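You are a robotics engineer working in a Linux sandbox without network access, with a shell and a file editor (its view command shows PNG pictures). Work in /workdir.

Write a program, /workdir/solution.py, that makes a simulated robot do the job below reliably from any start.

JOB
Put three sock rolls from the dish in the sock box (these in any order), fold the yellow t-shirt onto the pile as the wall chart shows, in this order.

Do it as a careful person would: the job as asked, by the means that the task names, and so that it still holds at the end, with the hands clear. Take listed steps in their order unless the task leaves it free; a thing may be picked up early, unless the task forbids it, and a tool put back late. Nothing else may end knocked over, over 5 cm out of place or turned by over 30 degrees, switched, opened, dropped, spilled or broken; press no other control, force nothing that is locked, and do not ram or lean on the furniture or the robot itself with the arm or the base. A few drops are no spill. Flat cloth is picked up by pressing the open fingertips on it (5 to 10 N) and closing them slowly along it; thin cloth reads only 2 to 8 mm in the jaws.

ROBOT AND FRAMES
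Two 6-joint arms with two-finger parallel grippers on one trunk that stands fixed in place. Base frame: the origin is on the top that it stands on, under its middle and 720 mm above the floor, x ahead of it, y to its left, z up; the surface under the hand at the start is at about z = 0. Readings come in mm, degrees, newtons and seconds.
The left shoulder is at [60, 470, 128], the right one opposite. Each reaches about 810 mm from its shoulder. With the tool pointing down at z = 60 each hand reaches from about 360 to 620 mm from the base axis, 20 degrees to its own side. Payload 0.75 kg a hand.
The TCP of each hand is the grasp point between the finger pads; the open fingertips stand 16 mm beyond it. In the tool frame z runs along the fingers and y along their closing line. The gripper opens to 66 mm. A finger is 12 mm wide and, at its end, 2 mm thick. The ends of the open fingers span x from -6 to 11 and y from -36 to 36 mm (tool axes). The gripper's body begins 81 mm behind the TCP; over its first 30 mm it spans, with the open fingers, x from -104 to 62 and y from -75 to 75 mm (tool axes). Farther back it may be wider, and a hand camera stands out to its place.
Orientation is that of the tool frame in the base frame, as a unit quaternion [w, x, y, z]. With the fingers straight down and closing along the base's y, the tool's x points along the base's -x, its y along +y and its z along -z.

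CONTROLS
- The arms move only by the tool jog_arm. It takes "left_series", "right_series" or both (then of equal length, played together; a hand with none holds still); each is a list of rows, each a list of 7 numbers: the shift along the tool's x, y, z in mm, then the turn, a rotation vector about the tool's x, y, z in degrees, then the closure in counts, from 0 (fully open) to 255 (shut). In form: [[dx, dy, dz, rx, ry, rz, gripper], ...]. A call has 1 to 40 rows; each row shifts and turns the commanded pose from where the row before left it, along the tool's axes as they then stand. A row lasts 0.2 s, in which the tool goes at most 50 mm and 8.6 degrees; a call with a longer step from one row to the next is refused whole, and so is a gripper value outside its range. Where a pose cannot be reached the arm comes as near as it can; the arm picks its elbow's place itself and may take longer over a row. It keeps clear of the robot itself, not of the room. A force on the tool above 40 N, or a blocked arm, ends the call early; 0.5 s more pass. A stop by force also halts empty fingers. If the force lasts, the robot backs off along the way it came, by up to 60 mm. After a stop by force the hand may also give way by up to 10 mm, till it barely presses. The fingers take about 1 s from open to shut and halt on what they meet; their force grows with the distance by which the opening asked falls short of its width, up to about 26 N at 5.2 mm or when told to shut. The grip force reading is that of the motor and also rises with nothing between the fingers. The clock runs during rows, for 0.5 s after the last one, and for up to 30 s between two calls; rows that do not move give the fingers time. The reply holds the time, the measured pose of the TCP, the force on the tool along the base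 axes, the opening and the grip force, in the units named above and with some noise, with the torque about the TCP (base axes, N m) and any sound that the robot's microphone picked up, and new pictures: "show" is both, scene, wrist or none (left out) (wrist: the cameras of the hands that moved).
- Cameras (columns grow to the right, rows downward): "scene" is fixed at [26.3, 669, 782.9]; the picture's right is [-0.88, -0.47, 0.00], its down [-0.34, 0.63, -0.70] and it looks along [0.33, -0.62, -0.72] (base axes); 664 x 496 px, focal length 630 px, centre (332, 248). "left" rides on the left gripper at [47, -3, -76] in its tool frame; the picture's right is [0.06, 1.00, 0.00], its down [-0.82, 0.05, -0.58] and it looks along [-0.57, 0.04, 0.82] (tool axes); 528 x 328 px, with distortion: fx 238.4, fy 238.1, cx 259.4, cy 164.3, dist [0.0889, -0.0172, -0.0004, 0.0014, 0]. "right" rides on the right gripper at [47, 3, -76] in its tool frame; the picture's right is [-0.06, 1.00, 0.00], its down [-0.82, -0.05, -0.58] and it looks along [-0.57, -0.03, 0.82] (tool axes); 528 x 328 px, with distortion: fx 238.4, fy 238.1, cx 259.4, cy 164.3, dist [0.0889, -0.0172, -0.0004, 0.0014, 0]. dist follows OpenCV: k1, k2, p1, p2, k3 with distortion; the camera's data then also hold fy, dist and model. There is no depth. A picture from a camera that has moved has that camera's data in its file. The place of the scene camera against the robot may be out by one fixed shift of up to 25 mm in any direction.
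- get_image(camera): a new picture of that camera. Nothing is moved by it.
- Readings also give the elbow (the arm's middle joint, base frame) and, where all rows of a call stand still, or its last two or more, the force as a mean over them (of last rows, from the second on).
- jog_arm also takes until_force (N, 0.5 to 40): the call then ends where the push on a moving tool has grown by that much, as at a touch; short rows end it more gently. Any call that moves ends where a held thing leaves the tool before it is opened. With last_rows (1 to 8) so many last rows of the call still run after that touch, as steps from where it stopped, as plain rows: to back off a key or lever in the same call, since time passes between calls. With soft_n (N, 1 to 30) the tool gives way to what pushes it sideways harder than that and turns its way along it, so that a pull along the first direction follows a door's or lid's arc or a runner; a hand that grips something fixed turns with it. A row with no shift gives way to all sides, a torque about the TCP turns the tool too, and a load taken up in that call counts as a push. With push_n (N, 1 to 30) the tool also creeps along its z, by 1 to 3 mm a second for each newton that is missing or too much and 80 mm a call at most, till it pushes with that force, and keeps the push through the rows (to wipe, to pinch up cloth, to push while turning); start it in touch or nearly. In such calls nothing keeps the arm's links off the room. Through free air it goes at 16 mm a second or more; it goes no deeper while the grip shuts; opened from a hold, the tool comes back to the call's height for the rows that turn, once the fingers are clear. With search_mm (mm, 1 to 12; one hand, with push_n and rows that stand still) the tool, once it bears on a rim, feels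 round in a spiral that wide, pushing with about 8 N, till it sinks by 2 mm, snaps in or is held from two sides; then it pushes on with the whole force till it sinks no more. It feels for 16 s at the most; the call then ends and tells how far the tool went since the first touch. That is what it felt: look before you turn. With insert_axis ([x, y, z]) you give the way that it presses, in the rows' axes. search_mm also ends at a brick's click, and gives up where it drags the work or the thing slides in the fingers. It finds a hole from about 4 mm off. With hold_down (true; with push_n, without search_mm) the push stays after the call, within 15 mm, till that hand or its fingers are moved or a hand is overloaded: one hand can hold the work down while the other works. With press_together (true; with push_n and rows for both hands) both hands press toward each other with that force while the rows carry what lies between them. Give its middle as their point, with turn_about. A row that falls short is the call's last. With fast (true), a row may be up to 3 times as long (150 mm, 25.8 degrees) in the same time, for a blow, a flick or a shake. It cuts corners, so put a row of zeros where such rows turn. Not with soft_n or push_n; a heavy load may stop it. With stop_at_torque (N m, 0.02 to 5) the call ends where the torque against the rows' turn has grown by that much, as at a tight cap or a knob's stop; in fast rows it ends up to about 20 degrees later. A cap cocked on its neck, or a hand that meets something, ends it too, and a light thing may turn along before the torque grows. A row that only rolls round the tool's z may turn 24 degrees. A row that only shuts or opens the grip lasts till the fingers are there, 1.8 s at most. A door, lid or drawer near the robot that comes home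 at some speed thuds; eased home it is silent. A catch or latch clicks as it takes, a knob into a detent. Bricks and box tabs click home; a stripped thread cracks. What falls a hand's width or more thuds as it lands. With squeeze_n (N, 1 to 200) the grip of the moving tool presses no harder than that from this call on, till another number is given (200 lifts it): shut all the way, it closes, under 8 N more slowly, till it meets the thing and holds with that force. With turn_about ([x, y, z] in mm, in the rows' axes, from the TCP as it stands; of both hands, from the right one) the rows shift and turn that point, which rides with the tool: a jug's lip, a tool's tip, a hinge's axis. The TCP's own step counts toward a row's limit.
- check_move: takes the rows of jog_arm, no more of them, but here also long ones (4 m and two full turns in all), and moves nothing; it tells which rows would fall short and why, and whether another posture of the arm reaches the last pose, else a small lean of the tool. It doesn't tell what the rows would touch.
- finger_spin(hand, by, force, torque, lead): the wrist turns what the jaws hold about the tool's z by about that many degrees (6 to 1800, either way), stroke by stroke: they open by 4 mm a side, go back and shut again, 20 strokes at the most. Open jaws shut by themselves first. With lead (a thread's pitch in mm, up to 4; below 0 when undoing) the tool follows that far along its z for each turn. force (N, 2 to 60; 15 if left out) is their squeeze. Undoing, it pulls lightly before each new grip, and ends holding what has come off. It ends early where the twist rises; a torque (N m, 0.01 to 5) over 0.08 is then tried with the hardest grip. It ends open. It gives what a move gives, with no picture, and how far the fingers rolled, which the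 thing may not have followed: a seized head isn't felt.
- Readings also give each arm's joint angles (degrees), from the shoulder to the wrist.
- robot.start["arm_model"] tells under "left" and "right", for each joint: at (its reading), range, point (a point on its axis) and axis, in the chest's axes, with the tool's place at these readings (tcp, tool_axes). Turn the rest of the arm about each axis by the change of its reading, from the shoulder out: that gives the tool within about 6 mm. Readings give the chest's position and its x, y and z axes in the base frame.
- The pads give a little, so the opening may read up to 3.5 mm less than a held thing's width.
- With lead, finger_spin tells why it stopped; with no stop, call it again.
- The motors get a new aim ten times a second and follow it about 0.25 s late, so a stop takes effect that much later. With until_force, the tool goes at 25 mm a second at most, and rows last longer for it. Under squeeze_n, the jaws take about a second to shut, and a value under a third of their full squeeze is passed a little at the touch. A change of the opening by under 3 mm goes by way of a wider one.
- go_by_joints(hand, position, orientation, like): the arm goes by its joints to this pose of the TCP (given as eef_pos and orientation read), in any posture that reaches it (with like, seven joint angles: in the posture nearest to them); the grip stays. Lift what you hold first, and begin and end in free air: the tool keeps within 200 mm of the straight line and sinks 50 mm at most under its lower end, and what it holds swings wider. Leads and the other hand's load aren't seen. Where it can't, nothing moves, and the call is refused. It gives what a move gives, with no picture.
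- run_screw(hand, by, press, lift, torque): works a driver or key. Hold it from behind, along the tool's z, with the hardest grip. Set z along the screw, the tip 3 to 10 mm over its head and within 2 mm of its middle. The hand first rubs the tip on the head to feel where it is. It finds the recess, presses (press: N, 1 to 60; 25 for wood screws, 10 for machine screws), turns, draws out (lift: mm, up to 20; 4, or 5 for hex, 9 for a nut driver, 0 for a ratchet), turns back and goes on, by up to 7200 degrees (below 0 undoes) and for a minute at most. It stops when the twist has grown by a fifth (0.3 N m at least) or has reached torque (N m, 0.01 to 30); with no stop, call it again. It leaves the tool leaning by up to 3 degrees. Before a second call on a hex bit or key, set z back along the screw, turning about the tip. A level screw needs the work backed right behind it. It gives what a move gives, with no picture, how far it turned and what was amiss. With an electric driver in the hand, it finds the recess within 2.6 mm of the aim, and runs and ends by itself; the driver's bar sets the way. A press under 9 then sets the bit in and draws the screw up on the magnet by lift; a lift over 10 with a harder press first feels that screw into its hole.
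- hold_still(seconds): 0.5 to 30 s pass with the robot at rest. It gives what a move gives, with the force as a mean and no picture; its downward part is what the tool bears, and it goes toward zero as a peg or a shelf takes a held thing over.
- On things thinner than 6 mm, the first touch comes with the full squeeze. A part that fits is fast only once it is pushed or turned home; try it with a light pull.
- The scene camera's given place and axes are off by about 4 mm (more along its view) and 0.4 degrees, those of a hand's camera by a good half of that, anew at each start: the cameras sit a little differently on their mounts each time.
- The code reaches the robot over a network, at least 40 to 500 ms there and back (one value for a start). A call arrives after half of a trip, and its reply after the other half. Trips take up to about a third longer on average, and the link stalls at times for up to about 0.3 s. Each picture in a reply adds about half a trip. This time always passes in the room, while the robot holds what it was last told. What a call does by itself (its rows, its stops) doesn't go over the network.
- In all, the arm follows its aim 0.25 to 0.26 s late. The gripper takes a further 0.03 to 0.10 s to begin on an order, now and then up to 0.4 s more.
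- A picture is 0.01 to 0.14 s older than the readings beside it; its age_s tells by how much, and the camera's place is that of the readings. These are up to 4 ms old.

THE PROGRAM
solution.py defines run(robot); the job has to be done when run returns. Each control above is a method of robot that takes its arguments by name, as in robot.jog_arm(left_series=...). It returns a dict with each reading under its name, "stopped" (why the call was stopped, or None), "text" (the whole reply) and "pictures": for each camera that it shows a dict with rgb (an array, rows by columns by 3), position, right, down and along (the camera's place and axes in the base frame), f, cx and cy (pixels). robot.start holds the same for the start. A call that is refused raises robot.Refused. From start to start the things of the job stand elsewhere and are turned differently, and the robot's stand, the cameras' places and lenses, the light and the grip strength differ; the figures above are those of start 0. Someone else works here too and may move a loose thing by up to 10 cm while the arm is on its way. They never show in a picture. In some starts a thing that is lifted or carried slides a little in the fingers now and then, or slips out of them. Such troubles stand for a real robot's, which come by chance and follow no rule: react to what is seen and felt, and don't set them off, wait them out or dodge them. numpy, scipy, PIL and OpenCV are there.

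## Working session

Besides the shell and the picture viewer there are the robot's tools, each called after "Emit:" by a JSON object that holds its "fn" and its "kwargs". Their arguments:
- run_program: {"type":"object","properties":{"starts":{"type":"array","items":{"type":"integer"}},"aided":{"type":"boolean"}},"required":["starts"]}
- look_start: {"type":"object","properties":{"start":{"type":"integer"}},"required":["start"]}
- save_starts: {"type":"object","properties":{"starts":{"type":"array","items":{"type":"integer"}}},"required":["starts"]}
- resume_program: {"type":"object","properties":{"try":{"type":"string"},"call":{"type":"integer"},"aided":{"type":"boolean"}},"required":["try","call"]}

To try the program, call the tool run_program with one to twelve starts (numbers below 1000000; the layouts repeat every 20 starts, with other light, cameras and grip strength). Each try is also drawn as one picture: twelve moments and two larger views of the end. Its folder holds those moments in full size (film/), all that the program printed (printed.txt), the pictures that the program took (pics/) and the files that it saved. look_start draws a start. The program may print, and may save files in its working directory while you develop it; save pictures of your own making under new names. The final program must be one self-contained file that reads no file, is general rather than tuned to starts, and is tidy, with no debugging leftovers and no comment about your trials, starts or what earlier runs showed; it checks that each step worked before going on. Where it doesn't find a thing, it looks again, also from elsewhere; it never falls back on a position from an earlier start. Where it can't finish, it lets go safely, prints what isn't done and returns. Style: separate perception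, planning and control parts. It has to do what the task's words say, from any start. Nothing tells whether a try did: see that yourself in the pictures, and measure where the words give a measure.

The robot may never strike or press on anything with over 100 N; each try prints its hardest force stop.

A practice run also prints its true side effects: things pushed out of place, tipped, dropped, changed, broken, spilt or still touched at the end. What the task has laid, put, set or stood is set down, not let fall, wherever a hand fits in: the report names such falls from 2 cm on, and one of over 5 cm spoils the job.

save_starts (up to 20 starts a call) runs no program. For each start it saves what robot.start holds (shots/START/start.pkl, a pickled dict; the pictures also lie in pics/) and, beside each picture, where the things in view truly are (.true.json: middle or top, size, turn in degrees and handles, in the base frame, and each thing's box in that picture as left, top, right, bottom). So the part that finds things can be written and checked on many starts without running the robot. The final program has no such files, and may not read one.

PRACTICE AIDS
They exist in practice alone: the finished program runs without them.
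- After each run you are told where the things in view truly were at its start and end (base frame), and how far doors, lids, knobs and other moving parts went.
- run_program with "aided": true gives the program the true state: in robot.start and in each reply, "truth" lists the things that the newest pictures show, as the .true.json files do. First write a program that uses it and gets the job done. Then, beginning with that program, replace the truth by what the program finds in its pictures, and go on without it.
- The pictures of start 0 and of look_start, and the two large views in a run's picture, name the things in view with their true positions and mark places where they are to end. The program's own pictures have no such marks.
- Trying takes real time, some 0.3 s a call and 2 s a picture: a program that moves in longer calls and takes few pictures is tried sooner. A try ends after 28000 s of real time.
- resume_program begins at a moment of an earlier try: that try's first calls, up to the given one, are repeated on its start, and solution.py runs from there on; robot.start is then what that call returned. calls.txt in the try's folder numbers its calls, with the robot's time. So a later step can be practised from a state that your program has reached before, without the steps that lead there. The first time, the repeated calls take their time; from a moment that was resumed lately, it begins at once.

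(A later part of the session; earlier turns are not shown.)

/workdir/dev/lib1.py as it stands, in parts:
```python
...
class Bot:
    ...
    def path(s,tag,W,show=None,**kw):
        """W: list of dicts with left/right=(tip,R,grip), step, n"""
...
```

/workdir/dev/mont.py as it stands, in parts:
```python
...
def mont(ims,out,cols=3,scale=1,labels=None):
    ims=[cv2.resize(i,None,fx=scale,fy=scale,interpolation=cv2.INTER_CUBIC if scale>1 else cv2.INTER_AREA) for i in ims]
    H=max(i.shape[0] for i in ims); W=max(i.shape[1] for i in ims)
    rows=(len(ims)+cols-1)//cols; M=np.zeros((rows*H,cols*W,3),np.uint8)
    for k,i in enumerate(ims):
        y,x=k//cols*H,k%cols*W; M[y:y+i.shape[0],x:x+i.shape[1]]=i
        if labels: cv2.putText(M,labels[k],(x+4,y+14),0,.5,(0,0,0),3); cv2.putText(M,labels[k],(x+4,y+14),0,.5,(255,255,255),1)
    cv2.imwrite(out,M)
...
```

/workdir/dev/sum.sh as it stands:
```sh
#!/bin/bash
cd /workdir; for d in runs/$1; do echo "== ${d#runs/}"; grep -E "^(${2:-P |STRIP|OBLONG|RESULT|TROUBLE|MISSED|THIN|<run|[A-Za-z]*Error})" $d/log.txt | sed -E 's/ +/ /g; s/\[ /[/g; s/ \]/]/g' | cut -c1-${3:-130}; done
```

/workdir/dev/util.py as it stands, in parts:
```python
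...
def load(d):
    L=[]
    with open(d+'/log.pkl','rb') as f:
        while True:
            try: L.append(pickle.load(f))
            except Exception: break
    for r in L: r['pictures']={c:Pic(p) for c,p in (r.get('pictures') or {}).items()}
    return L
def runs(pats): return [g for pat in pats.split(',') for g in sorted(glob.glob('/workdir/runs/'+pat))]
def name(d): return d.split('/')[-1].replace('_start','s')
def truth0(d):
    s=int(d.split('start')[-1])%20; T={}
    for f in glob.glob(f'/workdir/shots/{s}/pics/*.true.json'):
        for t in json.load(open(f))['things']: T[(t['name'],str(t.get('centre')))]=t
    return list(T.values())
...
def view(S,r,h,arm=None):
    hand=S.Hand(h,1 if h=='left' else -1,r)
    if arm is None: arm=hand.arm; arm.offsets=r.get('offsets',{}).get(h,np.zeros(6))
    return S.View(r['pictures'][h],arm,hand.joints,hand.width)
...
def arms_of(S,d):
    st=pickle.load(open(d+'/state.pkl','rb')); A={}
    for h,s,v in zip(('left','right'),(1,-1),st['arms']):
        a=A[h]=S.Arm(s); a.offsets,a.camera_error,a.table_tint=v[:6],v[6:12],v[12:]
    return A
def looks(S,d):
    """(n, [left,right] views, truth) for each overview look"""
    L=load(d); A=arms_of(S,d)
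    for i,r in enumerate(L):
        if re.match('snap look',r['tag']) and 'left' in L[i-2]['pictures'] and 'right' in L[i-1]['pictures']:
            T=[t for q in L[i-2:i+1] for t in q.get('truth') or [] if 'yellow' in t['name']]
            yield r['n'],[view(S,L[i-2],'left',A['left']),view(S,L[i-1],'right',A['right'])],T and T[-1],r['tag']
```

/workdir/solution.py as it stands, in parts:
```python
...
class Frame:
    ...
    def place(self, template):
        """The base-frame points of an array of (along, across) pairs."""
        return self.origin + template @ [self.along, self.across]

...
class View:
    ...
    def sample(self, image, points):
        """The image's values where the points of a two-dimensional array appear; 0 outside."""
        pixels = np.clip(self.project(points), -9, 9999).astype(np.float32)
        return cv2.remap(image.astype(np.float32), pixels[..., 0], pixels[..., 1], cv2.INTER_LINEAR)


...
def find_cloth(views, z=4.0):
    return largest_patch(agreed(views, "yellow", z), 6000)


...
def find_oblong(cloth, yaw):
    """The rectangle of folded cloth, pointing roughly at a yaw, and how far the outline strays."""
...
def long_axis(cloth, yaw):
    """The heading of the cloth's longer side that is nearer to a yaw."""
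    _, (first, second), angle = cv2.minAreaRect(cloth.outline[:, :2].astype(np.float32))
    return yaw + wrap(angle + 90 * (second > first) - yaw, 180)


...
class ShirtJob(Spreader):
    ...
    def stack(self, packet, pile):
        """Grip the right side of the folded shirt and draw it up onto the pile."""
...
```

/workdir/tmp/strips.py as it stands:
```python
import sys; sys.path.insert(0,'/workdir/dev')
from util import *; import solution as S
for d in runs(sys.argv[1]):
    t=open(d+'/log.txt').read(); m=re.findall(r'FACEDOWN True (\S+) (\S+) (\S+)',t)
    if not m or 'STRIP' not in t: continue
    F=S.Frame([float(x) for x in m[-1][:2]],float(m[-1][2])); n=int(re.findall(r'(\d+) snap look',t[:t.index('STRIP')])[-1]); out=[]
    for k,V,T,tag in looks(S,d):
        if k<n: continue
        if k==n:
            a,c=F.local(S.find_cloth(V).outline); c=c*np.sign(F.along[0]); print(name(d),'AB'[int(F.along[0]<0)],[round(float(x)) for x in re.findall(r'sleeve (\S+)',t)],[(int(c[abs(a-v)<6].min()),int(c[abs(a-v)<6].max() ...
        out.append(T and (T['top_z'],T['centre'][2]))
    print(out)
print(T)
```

Emit:
{"fn": "run_program", "kwargs": {"starts": [722,727,730,745,748,754,775,777,779,782,788,790], "aided": true}}

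```text
start 722: the program ran to its end; ended at 377 s after 179 calls; force stops 0; side effects: none; picture: runs/022_start722/film.png
truly, at the start (base frame, mm): sock roll middle [430.0, 243.0, 22.0], turned -92.0 degrees; sock box top [285.0, 340.0, 4.0], turned -90.0 degrees; sock roll middle [442.0, 314.0, 22.0], turned -99.0 degrees; sock roll middle [454.0, 385.0, 22.0], turned -106.0 degrees; small yellow t-shirt middle [282.0, -69.0, 32.0], its own corners (two of the hem, then the upper outer ends) [[361.0, -65.0, 1.0], [289.0, -73.0, 1.0], [233.0, 29.0, 1.0], [337.0, -146.0, 1.0]], the middle of its top edge [198.0, -47.0, 5.0], 20% lying open; folded pink t-shirt middle [282.0, -434.0, 31.0], turned -93.0 degrees; folded blue t-shirt middle [287.0, -448.0, 10.0], turned -97.0 degrees; sock box middle [285.0, 340.0, 28.0], turned -90.0 degrees; dish middle [442.0, 314.0, 8.0], turned -99.0 degrees
truly, at the end (base frame, mm): sock roll middle [430.0, 243.0, 22.0], turned -92.0 degrees; sock box top [285.0, 340.0, 4.0], turned -90.0 degrees; sock roll middle [442.0, 314.0, 22.0], turned -99.0 degrees; sock roll middle [454.0, 385.0, 22.0], turned -106.0 degrees; small yellow t-shirt middle [274.0, -438.0, 54.0], its own corners (two of the hem, then the upper outer ends) [[359.0, -350.0, 48.0], [325.0, -486.0, 56.0], [283.0, -453.0, 60.0], [304.0, -412.0, 47.0]], the middle of its top edge [391.0, -458.0, 43.0], 30% lying open; folded pink t-shirt middle [282.0, -434.0, 31.0], turned -93.0 degrees; folded blue t-shirt middle [287.0, -448.0, 10.0], turned -97.0 degrees

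start 727: the program ran to its end; ended at 354 s after 180 calls; force stops 0; side effects: none; picture: runs/022_start727/film.png
truly, at the start (base frame, mm): sock roll middle [454.0, 394.0, 22.0], turned -107.0 degrees; sock box top [270.0, 338.0, 4.0], turned -93.0 degrees; sock roll middle [430.0, 252.0, 22.0], turned -93.0 degrees; sock roll middle [442.0, 323.0, 22.0], turned -100.0 degrees; small yellow t-shirt middle [282.0, -69.0, 32.0], its own corners (two of the hem, then the upper outer ends) [[361.0, -65.0, 1.0], [289.0, -73.0, 1.0], [233.0, 29.0, 1.0], [337.0, -146.0, 1.0]], the middle of its top edge [198.0, -47.0, 5.0], 20% lying open; folded pink t-shirt middle [382.0, -448.0, 31.0], turned -102.0 degrees; folded blue t-shirt middle [390.0, -461.0, 10.0], turned -105.0 degrees; sock box middle [270.0, 338.0, 28.0], turned -93.0 degrees; dish middle [442.0, 323.0, 8.0], turned -100.0 degrees
truly, at the end (base frame, mm): sock roll middle [454.0, 394.0, 22.0], turned -107.0 degrees; sock box top [270.0, 338.0, 4.0], turned -93.0 degrees; sock roll middle [430.0, 252.0, 22.0], turned -93.0 degrees; sock roll middle [442.0, 323.0, 22.0], turned -100.0 degrees; small yellow t-shirt middle [369.0, -444.0, 55.0], its own corners (two of the hem, then the upper outer ends) [[443.0, -443.0, 50.0], [414.0, -496.0, 51.0], [398.0, -518.0, 55.0], [353.0, -383.0, 54.0]], the middle of its top edge [483.0, -467.0, 50.0], 27% lying open; folded pink t-shirt middle [382.0, -449.0, 31.0], turned -102.0 degrees; folded blue t-shirt middle [390.0, -461.0, 10.0], turned -105.0 degrees

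start 730: the program ran to its end; ended at 332 s after 168 calls; force stops 0; side effects: none; picture: runs/022_start730/film.png
truly, at the start (base frame, mm): sock roll middle [444.0, 334.0, 22.0], turned -102.0 degrees; sock box top [285.0, 340.0, 4.0], turned -90.0 degrees; sock roll middle [430.0, 263.0, 22.0], turned -95.0 degrees; sock roll middle [459.0, 404.0, 22.0], turned -109.0 degrees; small yellow t-shirt middle [282.0, -69.0, 32.0], its own corners (two of the hem, then the upper outer ends) [[361.0, -65.0, 1.0], [289.0, -73.0, 1.0], [233.0, 29.0, 1.0], [337.0, -146.0, 1.0]], the middle of its top edge [198.0, -47.0, 5.0], 20% lying open; folded pink t-shirt middle [352.0, -449.0, 31.0], turned -71.0 degrees; folded blue t-shirt middle [365.0, -450.0, 10.0], turned -74.0 degrees; sock box middle [285.0, 340.0, 28.0], turned -90.0 degrees; dish middle [444.0, 334.0, 8.0], turned -102.0 degrees
truly, at the end (base frame, mm): sock roll middle [444.0, 334.0, 22.0], turned -102.0 degrees; sock box top [285.0, 340.0, 4.0], turned -90.0 degrees; sock roll middle [430.0, 263.0, 22.0], turned -95.0 degrees; sock roll middle [459.0, 404.0, 22.0], turned -109.0 degrees; small yellow t-shirt middle [332.0, -449.0, 53.0], its own corners (two of the hem, then the upper outer ends) [[379.0, -363.0, 50.0], [391.0, -452.0, 58.0], [333.0, -549.0, 57.0], [372.0, -427.0, 52.0]], the middle of its top edge [450.0, -422.0, 43.0], 31% lying open; folded pink t-shirt middle [353.0, -450.0, 31.0], turned -71.0 degrees; folded blue t-shirt middle [365.0, -450.0, 10.0], turned -74.0 degrees

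start 745: the program ran to its end; ended at 344 s after 166 calls; force stops 0; side effects: none; picture: runs/022_start745/film.png
truly, at the start (base frame, mm): sock roll middle [448.0, 243.0, 22.0], turned -82.0 degrees; sock box top [274.0, 333.0, 4.0], turned -86.0 degrees; sock roll middle [447.0, 315.0, 22.0], turned -89.0 degrees; sock roll middle [446.0, 387.0, 22.0], turned -96.0 degrees; small yellow t-shirt middle [282.0, -69.0, 32.0], its own corners (two of the hem, then the upper outer ends) [[361.0, -65.0, 1.0], [289.0, -73.0, 1.0], [233.0, 29.0, 1.0], [337.0, -146.0, 1.0]], the middle of its top edge [198.0, -47.0, 5.0], 20% lying open; folded pink t-shirt middle [374.0, -440.0, 31.0], turned -91.0 degrees; folded blue t-shirt middle [384.0, -450.0, 10.0], turned -94.0 degrees; sock box middle [274.0, 333.0, 28.0], turned -86.0 degrees; dish middle [447.0, 315.0, 8.0], turned -89.0 degrees
truly, at the end (base frame, mm): sock roll middle [448.0, 243.0, 22.0], turned -82.0 degrees; sock box top [274.0, 333.0, 4.0], turned -86.0 degrees; sock roll middle [447.0, 315.0, 22.0], turned -89.0 degrees; sock roll middle [446.0, 387.0, 22.0], turned -96.0 degrees; small yellow t-shirt middle [364.0, -431.0, 54.0], its own corners (two of the hem, then the upper outer ends) [[429.0, -412.0, 50.0], [411.0, -443.0, 57.0], [369.0, -496.0, 51.0], [408.0, -384.0, 57.0]], the middle of its top edge [483.0, -445.0, 43.0], 29% lying open; folded pink t-shirt middle [374.0, -440.0, 31.0], turned -91.0 degrees; folded blue t-shirt middle [384.0, -450.0, 10.0], turned -94.0 degrees

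start 748: the program ran to its end; ended at 320 s after 166 calls; force stops 0; side effects: none; picture: runs/022_start748/film.png
truly, at the start (base frame, mm): sock roll middle [463.0, 388.0, 22.0], turned -100.0 degrees; sock box top [278.0, 325.0, 4.0], turned -92.0 degrees; sock roll middle [460.0, 317.0, 22.0], turned -93.0 degrees; sock roll middle [456.0, 245.0, 22.0], turned -86.0 degrees; small yellow t-shirt middle [282.0, -69.0, 32.0], its own corners (two of the hem, then the upper outer ends) [[361.0, -65.0, 1.0], [289.0, -73.0, 1.0], [233.0, 29.0, 1.0], [337.0, -146.0, 1.0]], the middle of its top edge [198.0, -47.0, 5.0], 20% lying open; folded pink t-shirt middle [397.0, -453.0, 31.0], turned -113.0 degrees; folded blue t-shirt middle [402.0, -460.0, 10.0], turned -116.0 degrees; sock box middle [278.0, 325.0, 28.0], turned -92.0 degrees; dish middle [460.0, 317.0, 8.0], turned -93.0 degrees
truly, at the end (base frame, mm): sock roll middle [463.0, 388.0, 22.0], turned -100.0 degrees; sock box top [278.0, 325.0, 4.0], turned -92.0 degrees; sock roll middle [460.0, 317.0, 22.0], turned -93.0 degrees; sock roll middle [456.0, 245.0, 22.0], turned -86.0 degrees; small yellow t-shirt middle [386.0, -444.0, 52.0], its own corners (two of the hem, then the upper outer ends) [[477.0, -385.0, 43.0], [412.0, -552.0, 54.0], [404.0, -493.0, 52.0], [436.0, -436.0, 47.0]], the middle of its top edge [496.0, -487.0, 43.0], 32% lying open; folded pink t-shirt middle [395.0, -460.0, 31.0], turned -110.0 degrees; folded blue t-shirt middle [401.0, -461.0, 10.0], turned -115.0 degrees

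start 754: the program ran to its end; ended at 311 s after 170 calls; force stops 0; side effects: none; picture: runs/022_start754/film.png
truly, at the start (base frame, mm): sock roll middle [450.0, 327.0, 22.0], turned -97.0 degrees; sock box top [289.0, 328.0, 4.0], turned -91.0 degrees; sock roll middle [442.0, 255.0, 22.0], turned -90.0 degrees; sock roll middle [459.0, 398.0, 22.0], turned -104.0 degrees; small yellow t-shirt middle [282.0, -69.0, 32.0], its own corners (two of the hem, then the upper outer ends) [[361.0, -65.0, 1.0], [289.0, -73.0, 1.0], [233.0, 29.0, 1.0], [337.0, -146.0, 1.0]], the middle of its top edge [198.0, -47.0, 5.0], 20% lying open; folded pink t-shirt middle [402.0, -434.0, 31.0], turned -121.0 degrees; folded blue t-shirt middle [405.0, -442.0, 10.0], turned -123.0 degrees; sock box middle [289.0, 328.0, 28.0], turned -91.0 degrees; dish middle [450.0, 327.0, 8.0], turned -97.0 degrees
truly, at the end (base frame, mm): sock roll middle [450.0, 327.0, 22.0], turned -97.0 degrees; sock box top [289.0, 328.0, 4.0], turned -91.0 degrees; sock roll middle [442.0, 255.0, 22.0], turned -90.0 degrees; sock roll middle [459.0, 398.0, 22.0], turned -104.0 degrees; small yellow t-shirt middle [395.0, -433.0, 54.0], its own corners (two of the hem, then the upper outer ends) [[503.0, -396.0, 50.0], [426.0, -479.0, 55.0], [375.0, -512.0, 51.0], [474.0, -405.0, 49.0]], the middle of its top edge [485.0, -500.0, 43.0], 31% lying open; folded pink t-shirt middle [402.0, -434.0, 31.0], turned -121.0 degrees; folded blue t-shirt middle [405.0, -442.0, 10.0], turned -123.0 degrees

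start 775: the program ran to its end; ended at 429 s after 181 calls; force stops 0; side effects: none; picture: runs/022_start775/film.png
truly, at the start (base frame, mm): sock roll middle [452.0, 256.0, 22.0], turned -85.0 degrees; sock box top [284.0, 330.0, 4.0], turned -97.0 degrees; sock roll middle [457.0, 400.0, 22.0], turned -99.0 degrees; sock roll middle [454.0, 328.0, 22.0], turned -92.0 degrees; small yellow t-shirt middle [282.0, -69.0, 32.0], its own corners (two of the hem, then the upper outer ends) [[361.0, -65.0, 1.0], [289.0, -73.0, 1.0], [233.0, 29.0, 1.0], [337.0, -146.0, 1.0]], the middle of its top edge [198.0, -47.0, 5.0], 20% lying open; folded pink t-shirt middle [295.0, -441.0, 31.0], turned -68.0 degrees; folded blue t-shirt middle [308.0, -444.0, 10.0], turned -70.0 degrees; sock box middle [284.0, 330.0, 28.0], turned -97.0 degrees; dish middle [454.0, 328.0, 8.0], turned -92.0 degrees
truly, at the end (base frame, mm): sock roll middle [452.0, 256.0, 22.0], turned -85.0 degrees; sock box top [284.0, 330.0, 4.0], turned -97.0 degrees; sock roll middle [457.0, 400.0, 22.0], turned -99.0 degrees; sock roll middle [454.0, 328.0, 22.0], turned -92.0 degrees; small yellow t-shirt middle [286.0, -441.0, 54.0], its own corners (two of the hem, then the upper outer ends) [[342.0, -383.0, 57.0], [369.0, -475.0, 52.0], [325.0, -486.0, 53.0], [265.0, -376.0, 51.0]], the middle of its top edge [396.0, -402.0, 43.0], 31% lying open; folded pink t-shirt middle [296.0, -443.0, 31.0], turned -67.0 degrees; folded blue t-shirt middle [308.0, -444.0, 10.0], turned -70.0 degrees

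start 777: the program ran to its end; ended at 269 s after 146 calls; force stops 1, the hardest at 40 N; side effects: none; picture: runs/022_start777/film.png
truly, at the start (base frame, mm): sock roll middle [446.0, 257.0, 22.0], turned -89.0 degrees; sock box top [273.0, 311.0, 4.0], turned -99.0 degrees; sock roll middle [453.0, 329.0, 22.0], turned -96.0 degrees; sock roll middle [461.0, 400.0, 22.0], turned -103.0 degrees; small yellow t-shirt middle [282.0, -69.0, 32.0], its own corners (two of the hem, then the upper outer ends) [[361.0, -65.0, 1.0], [289.0, -73.0, 1.0], [233.0, 29.0, 1.0], [337.0, -146.0, 1.0]], the middle of its top edge [198.0, -47.0, 5.0], 20% lying open; folded pink t-shirt middle [410.0, -452.0, 31.0], turned -105.0 degrees; folded blue t-shirt middle [417.0, -463.0, 10.0], turned -108.0 degrees; sock box middle [273.0, 311.0, 28.0], turned -99.0 degrees; dish middle [453.0, 329.0, 8.0], turned -96.0 degrees
truly, at the end (base frame, mm): sock roll middle [446.0, 257.0, 22.0], turned -89.0 degrees; sock box top [273.0, 311.0, 4.0], turned -99.0 degrees; sock roll middle [453.0, 329.0, 22.0], turned -96.0 degrees; sock roll middle [461.0, 400.0, 22.0], turned -103.0 degrees; small yellow t-shirt middle [396.0, -69.0, 11.0], its own corners (two of the hem, then the upper outer ends) [[454.0, -27.0, 11.0], [428.0, -158.0, 9.0], [408.0, -69.0, 13.0], [460.0, -44.0, 1.0]], the middle of its top edge [515.0, -108.0, 2.0], 35% lying open; folded pink t-shirt middle [410.0, -452.0, 31.0], turned -105.0 degrees; folded blue t-shirt middle [417.0, -463.0, 10.0], turned -108.0 degrees
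stopped in row 4 (right hand): the force on the tool passed its limit at 40 N (the readings are from after the stop); the commanded pose is now the measured one

start 779: the program ran to its end; ended at 363 s after 186 calls; force stops 0; side effects: none; picture: runs/022_start779/film.png
truly, at the start (base frame, mm): sock roll middle [448.0, 328.0, 22.0], turned -84.0 degrees; sock box top [275.0, 291.0, 4.0], turned -99.0 degrees; sock roll middle [455.0, 256.0, 22.0], turned -77.0 degrees; sock roll middle [441.0, 400.0, 22.0], turned -91.0 degrees; small yellow t-shirt middle [282.0, -69.0, 32.0], its own corners (two of the hem, then the upper outer ends) [[361.0, -65.0, 1.0], [289.0, -73.0, 1.0], [233.0, 29.0, 1.0], [337.0, -146.0, 1.0]], the middle of its top edge [198.0, -47.0, 5.0], 20% lying open; folded pink t-shirt middle [405.0, -439.0, 31.0], turned -71.0 degrees; folded blue t-shirt middle [419.0, -440.0, 10.0], turned -74.0 degrees; sock box middle [275.0, 291.0, 28.0], turned -99.0 degrees; dish middle [448.0, 328.0, 8.0], turned -84.0 degrees
truly, at the end (base frame, mm): sock roll middle [448.0, 328.0, 22.0], turned -84.0 degrees; sock box top [275.0, 291.0, 4.0], turned -99.0 degrees; sock roll middle [455.0, 256.0, 22.0], turned -77.0 degrees; sock roll middle [441.0, 400.0, 22.0], turned -91.0 degrees; small yellow t-shirt middle [393.0, -436.0, 55.0], its own corners (two of the hem, then the upper outer ends) [[442.0, -371.0, 48.0], [448.0, -450.0, 50.0], [428.0, -498.0, 52.0], [394.0, -373.0, 53.0]], the middle of its top edge [499.0, -414.0, 43.0], 28% lying open; folded pink t-shirt middle [405.0, -439.0, 31.0], turned -71.0 degrees; folded blue t-shirt middle [419.0, -440.0, 10.0], turned -74.0 degrees

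start 782: the program ran to its end; ended at 374 s after 190 calls; force stops 0; side effects: none; picture: runs/022_start782/film.png
truly, at the start (base frame, mm): sock roll middle [430.0, 243.0, 22.0], turned -92.0 degrees; sock box top [285.0, 340.0, 4.0], turned -90.0 degrees; sock roll middle [442.0, 314.0, 22.0], turned -99.0 degrees; sock roll middle [454.0, 385.0, 22.0], turned -106.0 degrees; small yellow t-shirt middle [282.0, -69.0, 32.0], its own corners (two of the hem, then the upper outer ends) [[361.0, -65.0, 1.0], [289.0, -73.0, 1.0], [233.0, 29.0, 1.0], [337.0, -146.0, 1.0]], the middle of its top edge [198.0, -47.0, 5.0], 20% lying open; folded pink t-shirt middle [282.0, -434.0, 31.0], turned -93.0 degrees; folded blue t-shirt middle [287.0, -448.0, 10.0], turned -97.0 degrees; sock box middle [285.0, 340.0, 28.0], turned -90.0 degrees; dish middle [442.0, 314.0, 8.0], turned -99.0 degrees
truly, at the end (base frame, mm): sock roll middle [430.0, 243.0, 22.0], turned -92.0 degrees; sock box top [285.0, 340.0, 4.0], turned -90.0 degrees; sock roll middle [442.0, 314.0, 22.0], turned -99.0 degrees; sock roll middle [454.0, 385.0, 22.0], turned -106.0 degrees; small yellow t-shirt middle [271.0, -425.0, 53.0], its own corners (two of the hem, then the upper outer ends) [[346.0, -337.0, 39.0], [323.0, -424.0, 53.0], [282.0, -477.0, 53.0], [328.0, -403.0, 47.0]], the middle of its top edge [384.0, -467.0, 45.0], 29% lying open; folded pink t-shirt middle [282.0, -436.0, 31.0], turned -92.0 degrees; folded blue t-shirt middle [287.0, -448.0, 10.0], turned -97.0 degrees

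start 788: the program ran to its end; ended at 305 s after 170 calls; force stops 0; side effects: none; picture: runs/022_start788/film.png
truly, at the start (base frame, mm): sock roll middle [463.0, 388.0, 22.0], turned -100.0 degrees; sock box top [278.0, 325.0, 4.0], turned -92.0 degrees; sock roll middle [460.0, 317.0, 22.0], turned -93.0 degrees; sock roll middle [456.0, 245.0, 22.0], turned -86.0 degrees; small yellow t-shirt middle [282.0, -69.0, 32.0], its own corners (two of the hem, then the upper outer ends) [[361.0, -65.0, 1.0], [289.0, -73.0, 1.0], [233.0, 29.0, 1.0], [337.0, -146.0, 1.0]], the middle of its top edge [198.0, -47.0, 5.0], 20% lying open; folded pink t-shirt middle [397.0, -453.0, 31.0], turned -113.0 degrees; folded blue t-shirt middle [402.0, -460.0, 10.0], turned -116.0 degrees; sock box middle [278.0, 325.0, 28.0], turned -92.0 degrees; dish middle [460.0, 317.0, 8.0], turned -93.0 degrees
truly, at the end (base frame, mm): sock roll middle [463.0, 388.0, 22.0], turned -100.0 degrees; sock box top [278.0, 325.0, 4.0], turned -92.0 degrees; sock roll middle [460.0, 317.0, 22.0], turned -93.0 degrees; sock roll middle [456.0, 245.0, 22.0], turned -86.0 degrees; small yellow t-shirt middle [385.0, -442.0, 55.0], its own corners (two of the hem, then the upper outer ends) [[457.0, -447.0, 51.0], [433.0, -477.0, 50.0], [423.0, -484.0, 51.0], [434.0, -395.0, 52.0]], the middle of its top edge [486.0, -493.0, 44.0], 27% lying open; folded pink t-shirt middle [396.0, -454.0, 31.0], turned -113.0 degrees; folded blue t-shirt middle [402.0, -460.0, 10.0], turned -116.0 degrees

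start 790: the program ran to its end; ended at 434 s after 189 calls; force stops 0; side effects: none; picture: runs/022_start790/film.png
truly, at the start (base frame, mm): sock roll middle [444.0, 334.0, 22.0], turned -102.0 degrees; sock box top [285.0, 340.0, 4.0], turned -90.0 degrees; sock roll middle [430.0, 263.0, 22.0], turned -95.0 degrees; sock roll middle [459.0, 404.0, 22.0], turned -109.0 degrees; small yellow t-shirt middle [282.0, -69.0, 32.0], its own corners (two of the hem, then the upper outer ends) [[361.0, -65.0, 1.0], [289.0, -73.0, 1.0], [233.0, 29.0, 1.0], [337.0, -146.0, 1.0]], the middle of its top edge [198.0, -47.0, 5.0], 20% lying open; folded pink t-shirt middle [352.0, -449.0, 31.0], turned -71.0 degrees; folded blue t-shirt middle [365.0, -450.0, 10.0], turned -74.0 degrees; sock box middle [285.0, 340.0, 28.0], turned -90.0 degrees; dish middle [444.0, 334.0, 8.0], turned -102.0 degrees
truly, at the end (base frame, mm): sock roll middle [444.0, 334.0, 22.0], turned -102.0 degrees; sock box top [285.0, 340.0, 4.0], turned -90.0 degrees; sock roll middle [430.0, 263.0, 22.0], turned -95.0 degrees; sock roll middle [459.0, 404.0, 22.0], turned -109.0 degrees; small yellow t-shirt middle [350.0, -452.0, 54.0], its own corners (two of the hem, then the upper outer ends) [[399.0, -357.0, 46.0], [411.0, -453.0, 51.0], [388.0, -485.0, 53.0], [397.0, -399.0, 52.0]], the middle of its top edge [464.0, -441.0, 44.0], 28% lying open; folded pink t-shirt middle [352.0, -449.0, 31.0], turned -71.0 degrees; folded blue t-shirt middle [365.0, -450.0, 10.0], turned -74.0 degrees
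its collar is not in the middle on top
```

```bash
cd /workdir; cat > dev/line.sh <<'E'
#!/bin/bash
/workdir/dev/sum.sh "$1" "${2:-P |STRIP|PACKET|RESULT|TROUBLE|SHORT|FLAWS|MISSED|SCOOP|[A-Za-z]*Error}" 110 | awk '/^==/{printf "\n%s ",$2;next}{printf "| %s ",$0}' | sed -E 's/PACKET (0|42.0)/K/g; s/_start/s/' | cut -c1-${3:-600}; echo
E
chmod +x dev/line.sh; dev/line.sh '022*'
```

```text
022s722 | P 0 (120, 22) | STRIP [428.2 181.2 9.7] | K [225.5 199.9 7.6 96. 38. 26.4 3.3 -8.] | SCOOP 6.4 | K [212.1 206.7 10.5 91.3 51.8 27.1 2.9 -18.] | K [209.7 203.6 10.5 93.4 42. 27.2 2.9 -22.] | K [211.9 204.4 10.7 95. 42. 26.2 3.1 -20.] | K [214.1 204. 11.9 95.3 34. 24.4 3.1 -18.] | RESULT [6.8 0.9 0.6 0.] | FLAWS [] 
022s727 | P 0 (120, 22) | STRIP [430.5 170.7 12.1] | K [225.9 180.6 15.4 96.8 36. 24. 3.9 12.] | SCOOP 6.1 | K [214.6 179.3 10. 94.1 41.9 28. 2.5 8.] | K [215.5 179.5 10.5 94.7 39.3 26.1 2.7 6.] | K [215.1 179.9 9.5 96. 35.9 24.4 2.4 6.] | K [215.3 180.3 9.4 96. 31.7 24.1 2.6 6.] | RESULT [-1.6 -0.9 -1.4 0.] | FLAWS [] 
022s730 | P 0 (120, 22) | STRIP [428.6 170.4 10.7] | K [228.4 192.5 8.1 96.7 47.4 25.4 2.7 -16.] | SCOOP 7.9 | K [226. 192.9 13.4 96.6 48. 26.3 2.8 -8.] | K [227.4 193.8 13.1 95.9 42. 24.7 2.8 -2.] | K [227.3 194.7 12.9 95.9 36. 26.2 2.7 0.] | RESULT [-2.9 3.8 -2. 0.] | FLAWS [] 
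022s745 | P 0 (140, 14) | STRIP [428.2 173.6 10.] | MISSED ['left'] | K [226.4 183.9 13.4 97.5 41. 28.4 3.7 2.] | SCOOP 7.6 | K [219.5 184.9 9.3 98.8 45.1 28. 3.6 -4.] | K [220.7 186.5 8.4 98.6 34. 27.9 3.4 -2.] | RESULT [2.4 7.2 -3.7 0.] | FLAWS [] 
022s748 | P 0 (140, 14) | STRIP [431. 186.1 9.8] | K [227.6 205.5 9.5 95.9 31.4 22. 2.9 -2.] | SCOOP 6.6 | K [221.3 199.8 9.8 95.8 42. 23.5 3.1 2.] | K [220. 200.9 9.3 97. 33.9 25.3 3.4 2.] | RESULT [2. 1.1 4.1 0.] | FLAWS [] 
022s754 | P 0 (140, 14) | STRIP [429.4 179. 10.9] | K [230.2 198.8 11.1 97. 47.9 28.7 1.4 -6.] | SCOOP 7.1 | K [220.8 201.2 11.1 93.1 48. 28. 2.3 0.] | K [220.4 200.7 11. 94.1 44. 26.2 2.3 -2.] | K [220.9 200.2 11.6 95.1 35.9 27. 2.2 0.] | RESULT [1.1 -1.7 -7.8 44.] | FLAWS [] 
022s775 | P 0 (140, 28) | STRIP [431.2 181.1 8.6] | K [225.5 189.8 12.8 96.9 40. 26. 3.1 -4.] | SCOOP 6.7 | K [217.6 196.4 12. 97.8 39.8 27. 3.2 -10.] | K [219.8 197.2 12.4 97.3 36. 23.9 3.1 -8.] | K [220.9 198.6 12.1 97.4 34. 24. 3.1 -6.] | K [222.4 199.5 11.6 96.7 31.9 23.6 3.1 -4.] | RESULT [3.8 2.8 0.1 0.] | FLAWS [] 
022s777 | P 0 (140, 28) | STRIP [422.1 186.3 9.6] | K [235.9 215.5 13.1 92.4 40. 24.9 2.4 -4.] | TROUBLE stopped in row 4 (right hand): the force on the tool passed its limit at 40 N (the readings are from a | FLAWS ['stopped in row 4 (right hand): the force on the tool passed its limit at 40 N (the readings are from a 
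022s779 | P 0 (140, 28) | STRIP [426.1 170.2 9.9] | K [231.5 179.6 8.2 96.1 47.2 27.8 2.8 -8.] | SCOOP 7.1 | K [222.9 183.8 6.6 92.3 51.4 27.1 2.3 -8.] | K [222.8 186.3 8.1 92.5 45.1 29.9 2.3 -8.] | K [225. 185.2 7.9 92.3 42. 27.9 2.2 -8.] | K [224.2 187.1 8.5 92.9 38.4 28. 2.1 -6.] | K [224.3 187.4 8.1 92.9 40. 28.8 2.4 -6.] | RESULT [2.3 4.5 -3.5 1184.] | FLAWS [] 
022s782 | P 0 (158, 20) | STRIP [429.5 177.2 8.] | K [225.2 197.7 12.2 95.7 46. 26.8 2.9 -22.] | SCOOP 3.7 | SCOOP 5.3 | SCOOP 6.9 | K [221.5 192.2 10.9 92.8 48. 30.7 0.2 18.] | K [222.4 190.8 11.6 93.6 44. 29.4 0.6 -24.] | K [222.6 189.8 15.9 95.6 38. 27.9 2.5 -20.] | K [222.7 190.1 14.3 95.6 36. 27.7 3. -20.] | RESULT [1.8 3.9 -6.6 300.] | FLAWS [] 
022s788 | P 0 (158, 20) | STRIP [432.5 167.3 10.9] | K [227.2 176.2 12.8 98.2 41.7 24.4 3.2 6.] | SCOOP 6.4 | K [215.7 178.1 17.4 96.2 47.5 30.4 2. 2.] | K [216.4 179.5 14.9 96.4 44. 30.2 2.6 2.] | K [215.2 179.5 11.6 97.4 36. 28.7 2.5 4.] | RESULT [-5. 3. 0.8 64.] | FLAWS [] 
022s790 | P 0 (158, 20) | STRIP [430.3 176.2 11.7] | K [227. 195.8 13.4 95.7 37.1 26.1 2.9 -16.] | SCOOP 5.0 | SCOOP 7.0 | K [212.1 199.8 8.2 90. 55.5 28.5 1.9 -24.] | K [211.3 198.1 10.3 91.7 46. 27.4 1.1 -24.] | K [212. 199.4 9.3 91.7 41.7 28.1 1.5 -24.] | K [213.5 200.4 8.7 91.3 38. 26.4 1.6 -24.] | K [213.6 200. 9.9 91.6 37.9 26. 1.9 -24.] | RESULT [10.8 1.4 1.8 348.] | FLAWS ['its collar is not in the middle on top'] 
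```

```bash
cd /workdir && python3 dev/show.py '022*' 8 0.6 'crop:snap rolled' 'top:snap look:-1:' 'pile:inspect:-1:' 'zoomp:snap end:-1:'; grep -B6 -A3 "passed its limit" runs/022_start777/log.txt | head -14 | cut -c1-240
```

```text
47
140 fold_and_stack.find_pile r4 t256.6 real1397  | l [210 225 623] e[ 3 -1  3] F[-1  1  0] w66.1 | r [ 447 -417  343] e[-4  4  4] F[5 0 5] w63.6
141 fold_and_stack.find_pile img  
pile [ 401.5 -456.2    0. ] -15.163052931611787 (np.float64(224.55759821437624), np.float64(190.01231600879913))
142 approach.settle r21 t261.9 real1404  | l [210 225 623] e[ 3 -1  3] F[ 0  1 -1] w66.1 | r [ 377 -157   69] e[0 4 4] F[1 0 3] w41.4
143 scoop.settle r4 t263.4 real1406  | l [210 225 623] e[ 3 -1  3] F[ 0  0 -1] w66.1 | r [ 377 -158   38] e[-1  1  0] F[0 1 3] w41.4
144 stack.scoop r7 t265.5 real1430  | l [210 225 623] e[ 3 -1  3] F[ 0  0 -1] w66.1 | r [ 379 -157    6] e[1 0 2] F[ 0  0 11] w41.7
145 stack.scoop r9 t266.9 real1474 stopped in row 4 (right hand): the force on the tool passed its limit  | l [210 225 623] e[ 3 -1  3] F[ 0 -1  0] w66.1 | r [ 379 -158    4] e[ -2 -12   1] F[0 0 2] w15.7
TROUBLE stopped in row 4 (right hand): the force on the tool passed its limit at 40 N (the readings are from after the stop); the commanded pose is now the measured one
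146 recover.let_go r6 t269.4 real1529  | l [210 225 623] e[ 3 -1  3] F[ 0 -1  0] w66.1 | r [ 378 -159   78] e[-1 -1  4] F[ 0  0 -4] w22.4
FLAWS ['stopped in row 4 (right hand): the force on the tool passed its limit at 40 N (the readings are from after the stop); the commanded pose is now the measured one']
```

View /workdir/tmp/m.png

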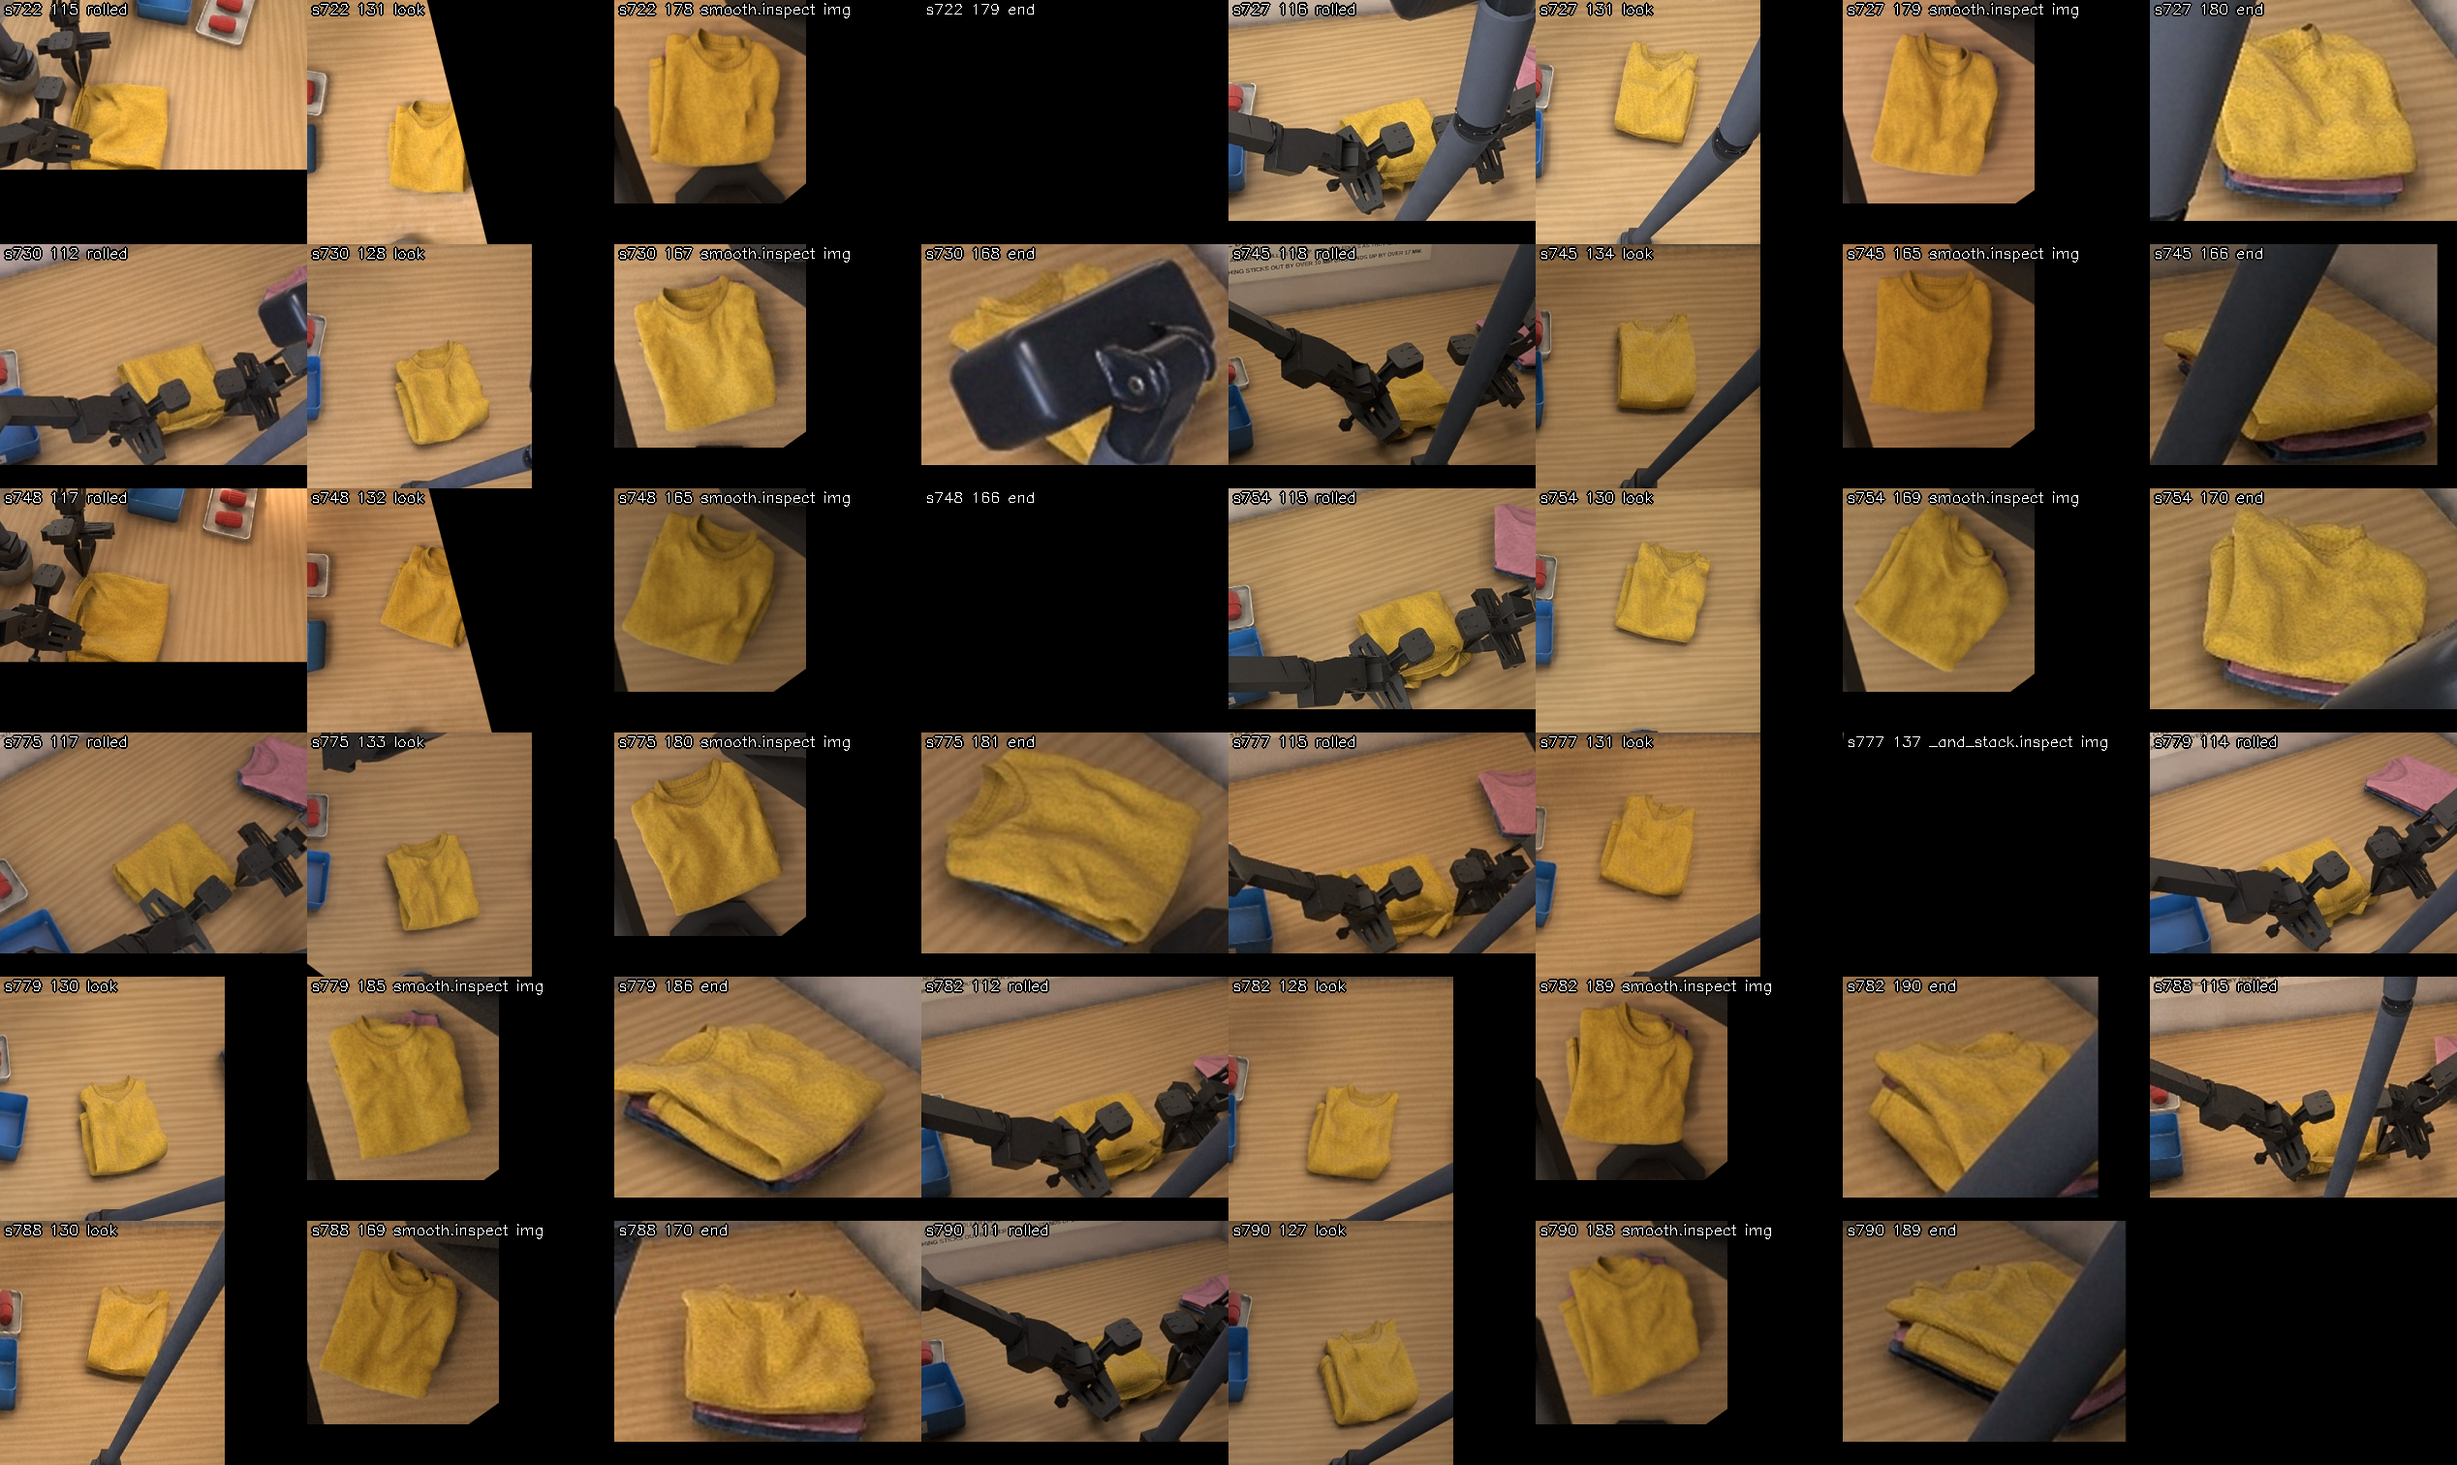

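```bash
cd /workdir && cat dev/strips.py; cat > dev/stages.py <<'E'
"""stages.py runs : strip, after fold, after spins, table inspect, pile first/last; all aligned collar up"""
import sys; sys.path.insert(0,'/workdir/dev')
from util import *; from mont import mont
import solution as S
S.log=lambda *a:0
def rect(v,F,z,h=140,w=125):
    sp=np.stack(np.meshgrid(np.arange(h,-h,-1.),np.arange(w,-w,-1.),indexing='ij'),-1)
    im=v.sample(v.rgb[...,::-1],F.place(sp)+z*S.UP); im=im*170/np.median(im[90:190,80:170,1]); return np.clip(im,0,255).astype(np.uint8)
ims=[];lab=[]
for d in runs(sys.argv[1]):
    L=load(d); A=arms_of(S,d); n0=[r['n'] for r in L if 'fold_in_half' in r['tag'] and 'withdraw' in r['tag']]
    if not n0: continue
    n0=n0[-1]; K=[k for k in looks(S,d) if k[0]>n0]; row=[]
    n,V,T,_=K[0]; c=S.find_cloth(V); b,_=S.find_oblong(c,S.long_axis(c,180)); row+=[(rect(V[0],b.frame,15),'foldL'),(rect(V[1],b.frame,15),'foldR')]
    pile=[t for t in truth0(d) if 'pink' in t['name']][0]
    I=[r for r in L if 'inspect img' in r['tag'] and r['n']>n0][2::3]
    for r,z in ((I[0],18),(I[-1],60 if len(I)>1 else 18)):
        v=view(S,r,'right',A['right']); c=S.find_cloth([v],z); b,_=S.find_oblong(c,pile['yaw']+90); row.append((rect(v,b.frame,z),str(r['n'])))
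    for im,t in row: ims.append(im); lab.append(name(d)[3:]+' '+t)
mont(ims,'/workdir/tmp/m.png',8,1.0,lab)
E
python3 dev/stages.py '022*'; dev/line.sh '022*' 'FACEDOWN|OBLONG' 260
```

```text
"""flat + strip (+next) top views"""
import sys,re; sys.path.insert(0,'/workdir/dev')
from util import *; from mont import mont
ims=[];lab=[]
for d in runs(sys.argv[1]):
    L=load(d); txt=open(d+'/log.txt',errors='ignore').read().splitlines(); last=[];Pp=''
    for l in txt:
        m=re.match(r'(\d+) snap look',l)
        if m: last.append([int(m.group(1)),0])
        m=re.search(r'^    truth.* top (\d+)',l)
        if m and last and not last[-1][1]: last[-1][1]=m.group(1)
        if l.startswith('P '): Pp=' '.join(x.split('=')[-1] for x in l.split()[int(sys.argv[4]):])
        if l.startswith('STRIP'):
            a,b=[[r for r in L if r['n']==n][0]['pictures']['scene'] for n,_ in last[-2:]]
            ims.append(np.hstack([top(a,100,600,-300,200,3),][:0]+[cv2.resize(top(a,90,610,-290,190,1.5),(200,347),interpolation=cv2.INTER_AREA),top(b,90,610,-190,80,1.5)])); lab.append(f"{name(d)[4:]} z{last[-1][1]} {Pp}")
print(len(ims)); mont(ims,'/workdir/tmp/m.png',int(sys.argv[2]),float(sys.argv[3]),lab)

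022s722 | FACEDOWN True 152.4 -69.2 2.9 | OBLONG [353.9 -61.7] [6.3 428.2 181.2 9.7 -10.2] | OBLONG [240.9 -83.8] [-172.6 227.9 192.3 5.5 -24.3] | OBLONG [295.6 -66.8] [-1.6 223.8 193.7 6.3 -23.9] | OBLONG [292.7 -67.3] [-1.4 225.5 199.9 7.6 -21.] | OBLONG [29
022s727 | FACEDOWN True 148.1 -68.6 3.6 | OBLONG [342.3 -57.8] [6.7 430.5 170.7 12.1 -11.8] | OBLONG [240. -71.] [-170.2 229.9 179.3 10.7 -14.3] | OBLONG [413.2 -63.6] [-11. 224.6 180.1 12.5 -13.] | OBLONG [410.8 -60.2] [-11. 225.9 180.6 15.4 -13.1] | OBLONG [
022s730 | FACEDOWN True 150.4 -50.4 -0.1 | OBLONG [350.8 -53.4] [-1.3 428.6 170.4 10.7 -11.4] | OBLONG [242.4 -62.5] [177.7 233.5 183.7 6.7 -17.1] | OBLONG [288.7 -69.1] [19.1 230.4 184. 8.3 -20.] | OBLONG [287. -68.8] [20.1 228.4 192.5 8.1 -18.8] | OBLONG [34
022s745 | FACEDOWN True 146.0 -65.2 1.6 | OBLONG [347.1 -63.6] [4. 428.2 173.6 10. -15.7] | OBLONG [245.6 -77.2] [-174.4 228. 170.4 8.9 -9.8] | OBLONG [385.1 -64.9] [1.1 224.3 174.4 11.9 -10.2] | OBLONG [382.2 -65.4] [1.7 226.4 183.9 13.4 -11.5] | OBLONG [382.
022s748 | FACEDOWN True 149.1 -66.7 0.3 | OBLONG [357.2 -63.9] [0.9 431. 186.1 9.8 -9.7] | OBLONG [245.4 -68.5] [-176.1 233.5 204.6 5.1 -26.5] | OBLONG [410.3 -61.1] [-16.1 230.4 207.5 6.9 -25.1] | OBLONG [408.6 -59.1] [-16.9 227.6 205.5 9.5 -21.4] | OBLONG [4
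022s754 | FACEDOWN True 149.0 -64.8 1.2 | OBLONG [350.4 -68.8] [3.7 429.4 179. 10.9 -11.7] | OBLONG [228.6 -87.9] [-176.2 235.5 192.7 10.1 -20.1] | OBLONG [413.4 -63.9] [-14.3 232.1 195.2 9.4 -20.2] | OBLONG [409.2 -62.9] [-12.9 230.2 198.8 11.1 -21.1] | OBLON
022s775 | FACEDOWN True 148.2 -56.9 -0.8 | OBLONG [353.2 -54.6] [-1.1 431.2 181.1 8.6 -13.] | OBLONG [242.5 -48.6] [-178. 227.4 189.6 11.9 -11.7] | OBLONG [284.2 -61.4] [13.6 225.1 187.6 10.3 -11.4] | OBLONG [283. -58.7] [14.2 225.5 189.8 12.8 -9.4] | OBLONG [
022s777 | FACEDOWN True 153.1 -64.8 0.3 | OBLONG [359.8 -61.] [-1. 422.1 186.3 9.6 -13.5] | OBLONG [219. -63.6] [179.4 241.2 214.7 12. -24.4] | OBLONG [409.3 -67.4] [-14.7 237.9 216.7 10.8 -27.1] | OBLONG [408.1 -63.8] [-14.2 235.9 215.5 13.1 -27.7] 
022s779 | FACEDOWN True 152.8 -56.1 0.3 | OBLONG [359.7 -59.2] [0.7 426.1 170.2 9.9 -8.5] | OBLONG [234.1 -67.7] [-177.6 235.8 175.2 5.1 -20.6] | OBLONG [282.5 -70.6] [12.6 232.6 174.8 7.3 -20.4] | OBLONG [280.5 -69.3] [12.8 231.5 179.6 8.2 -18.1] | OBLONG [40
022s782 | FACEDOWN True 154.6 -74.7 0.3 | OBLONG [355.2 -79.8] [3.6 429.5 177.2 8. -13.1] | OBLONG [238.6 -96.2] [-178.9 230.1 193. 5. -18.5] | OBLONG [303.7 -71.2] [-10.6 228.9 193.2 7.7 -20.1] | OBLONG [303.2 -71.7] [-7.6 225.2 197.7 12.2 -23.2] | OBLONG [29
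022s788 | FACEDOWN True 148.3 -62.9 0.6 | OBLONG [349.9 -64.9] [2.3 432.5 167.3 10.9 -10.3] | OBLONG [246.3 -70.3] [-177.5 230.5 167.7 7.4 -12.5] | OBLONG [418.9 -67.4] [-11.7 227.2 169.4 14.7 -9.5] | OBLONG [412.8 -66.5] [-10.3 227.2 176.2 12.8 -7.7] | OBLONG
022s790 | FACEDOWN True 149.1 -50.8 -0.4 | OBLONG [352.3 -61.7] [1.7 430.3 176.2 11.7 -12.5] | OBLONG [241.8 -78.7] [-178.4 230.3 187.2 10.4 -20.3] | OBLONG [288.3 -73.9] [14.6 228.7 188.8 13.9 -23.8] | OBLONG [285.7 -73.] [16.4 227. 195.8 13.4 -24.8] | OBLONG
```

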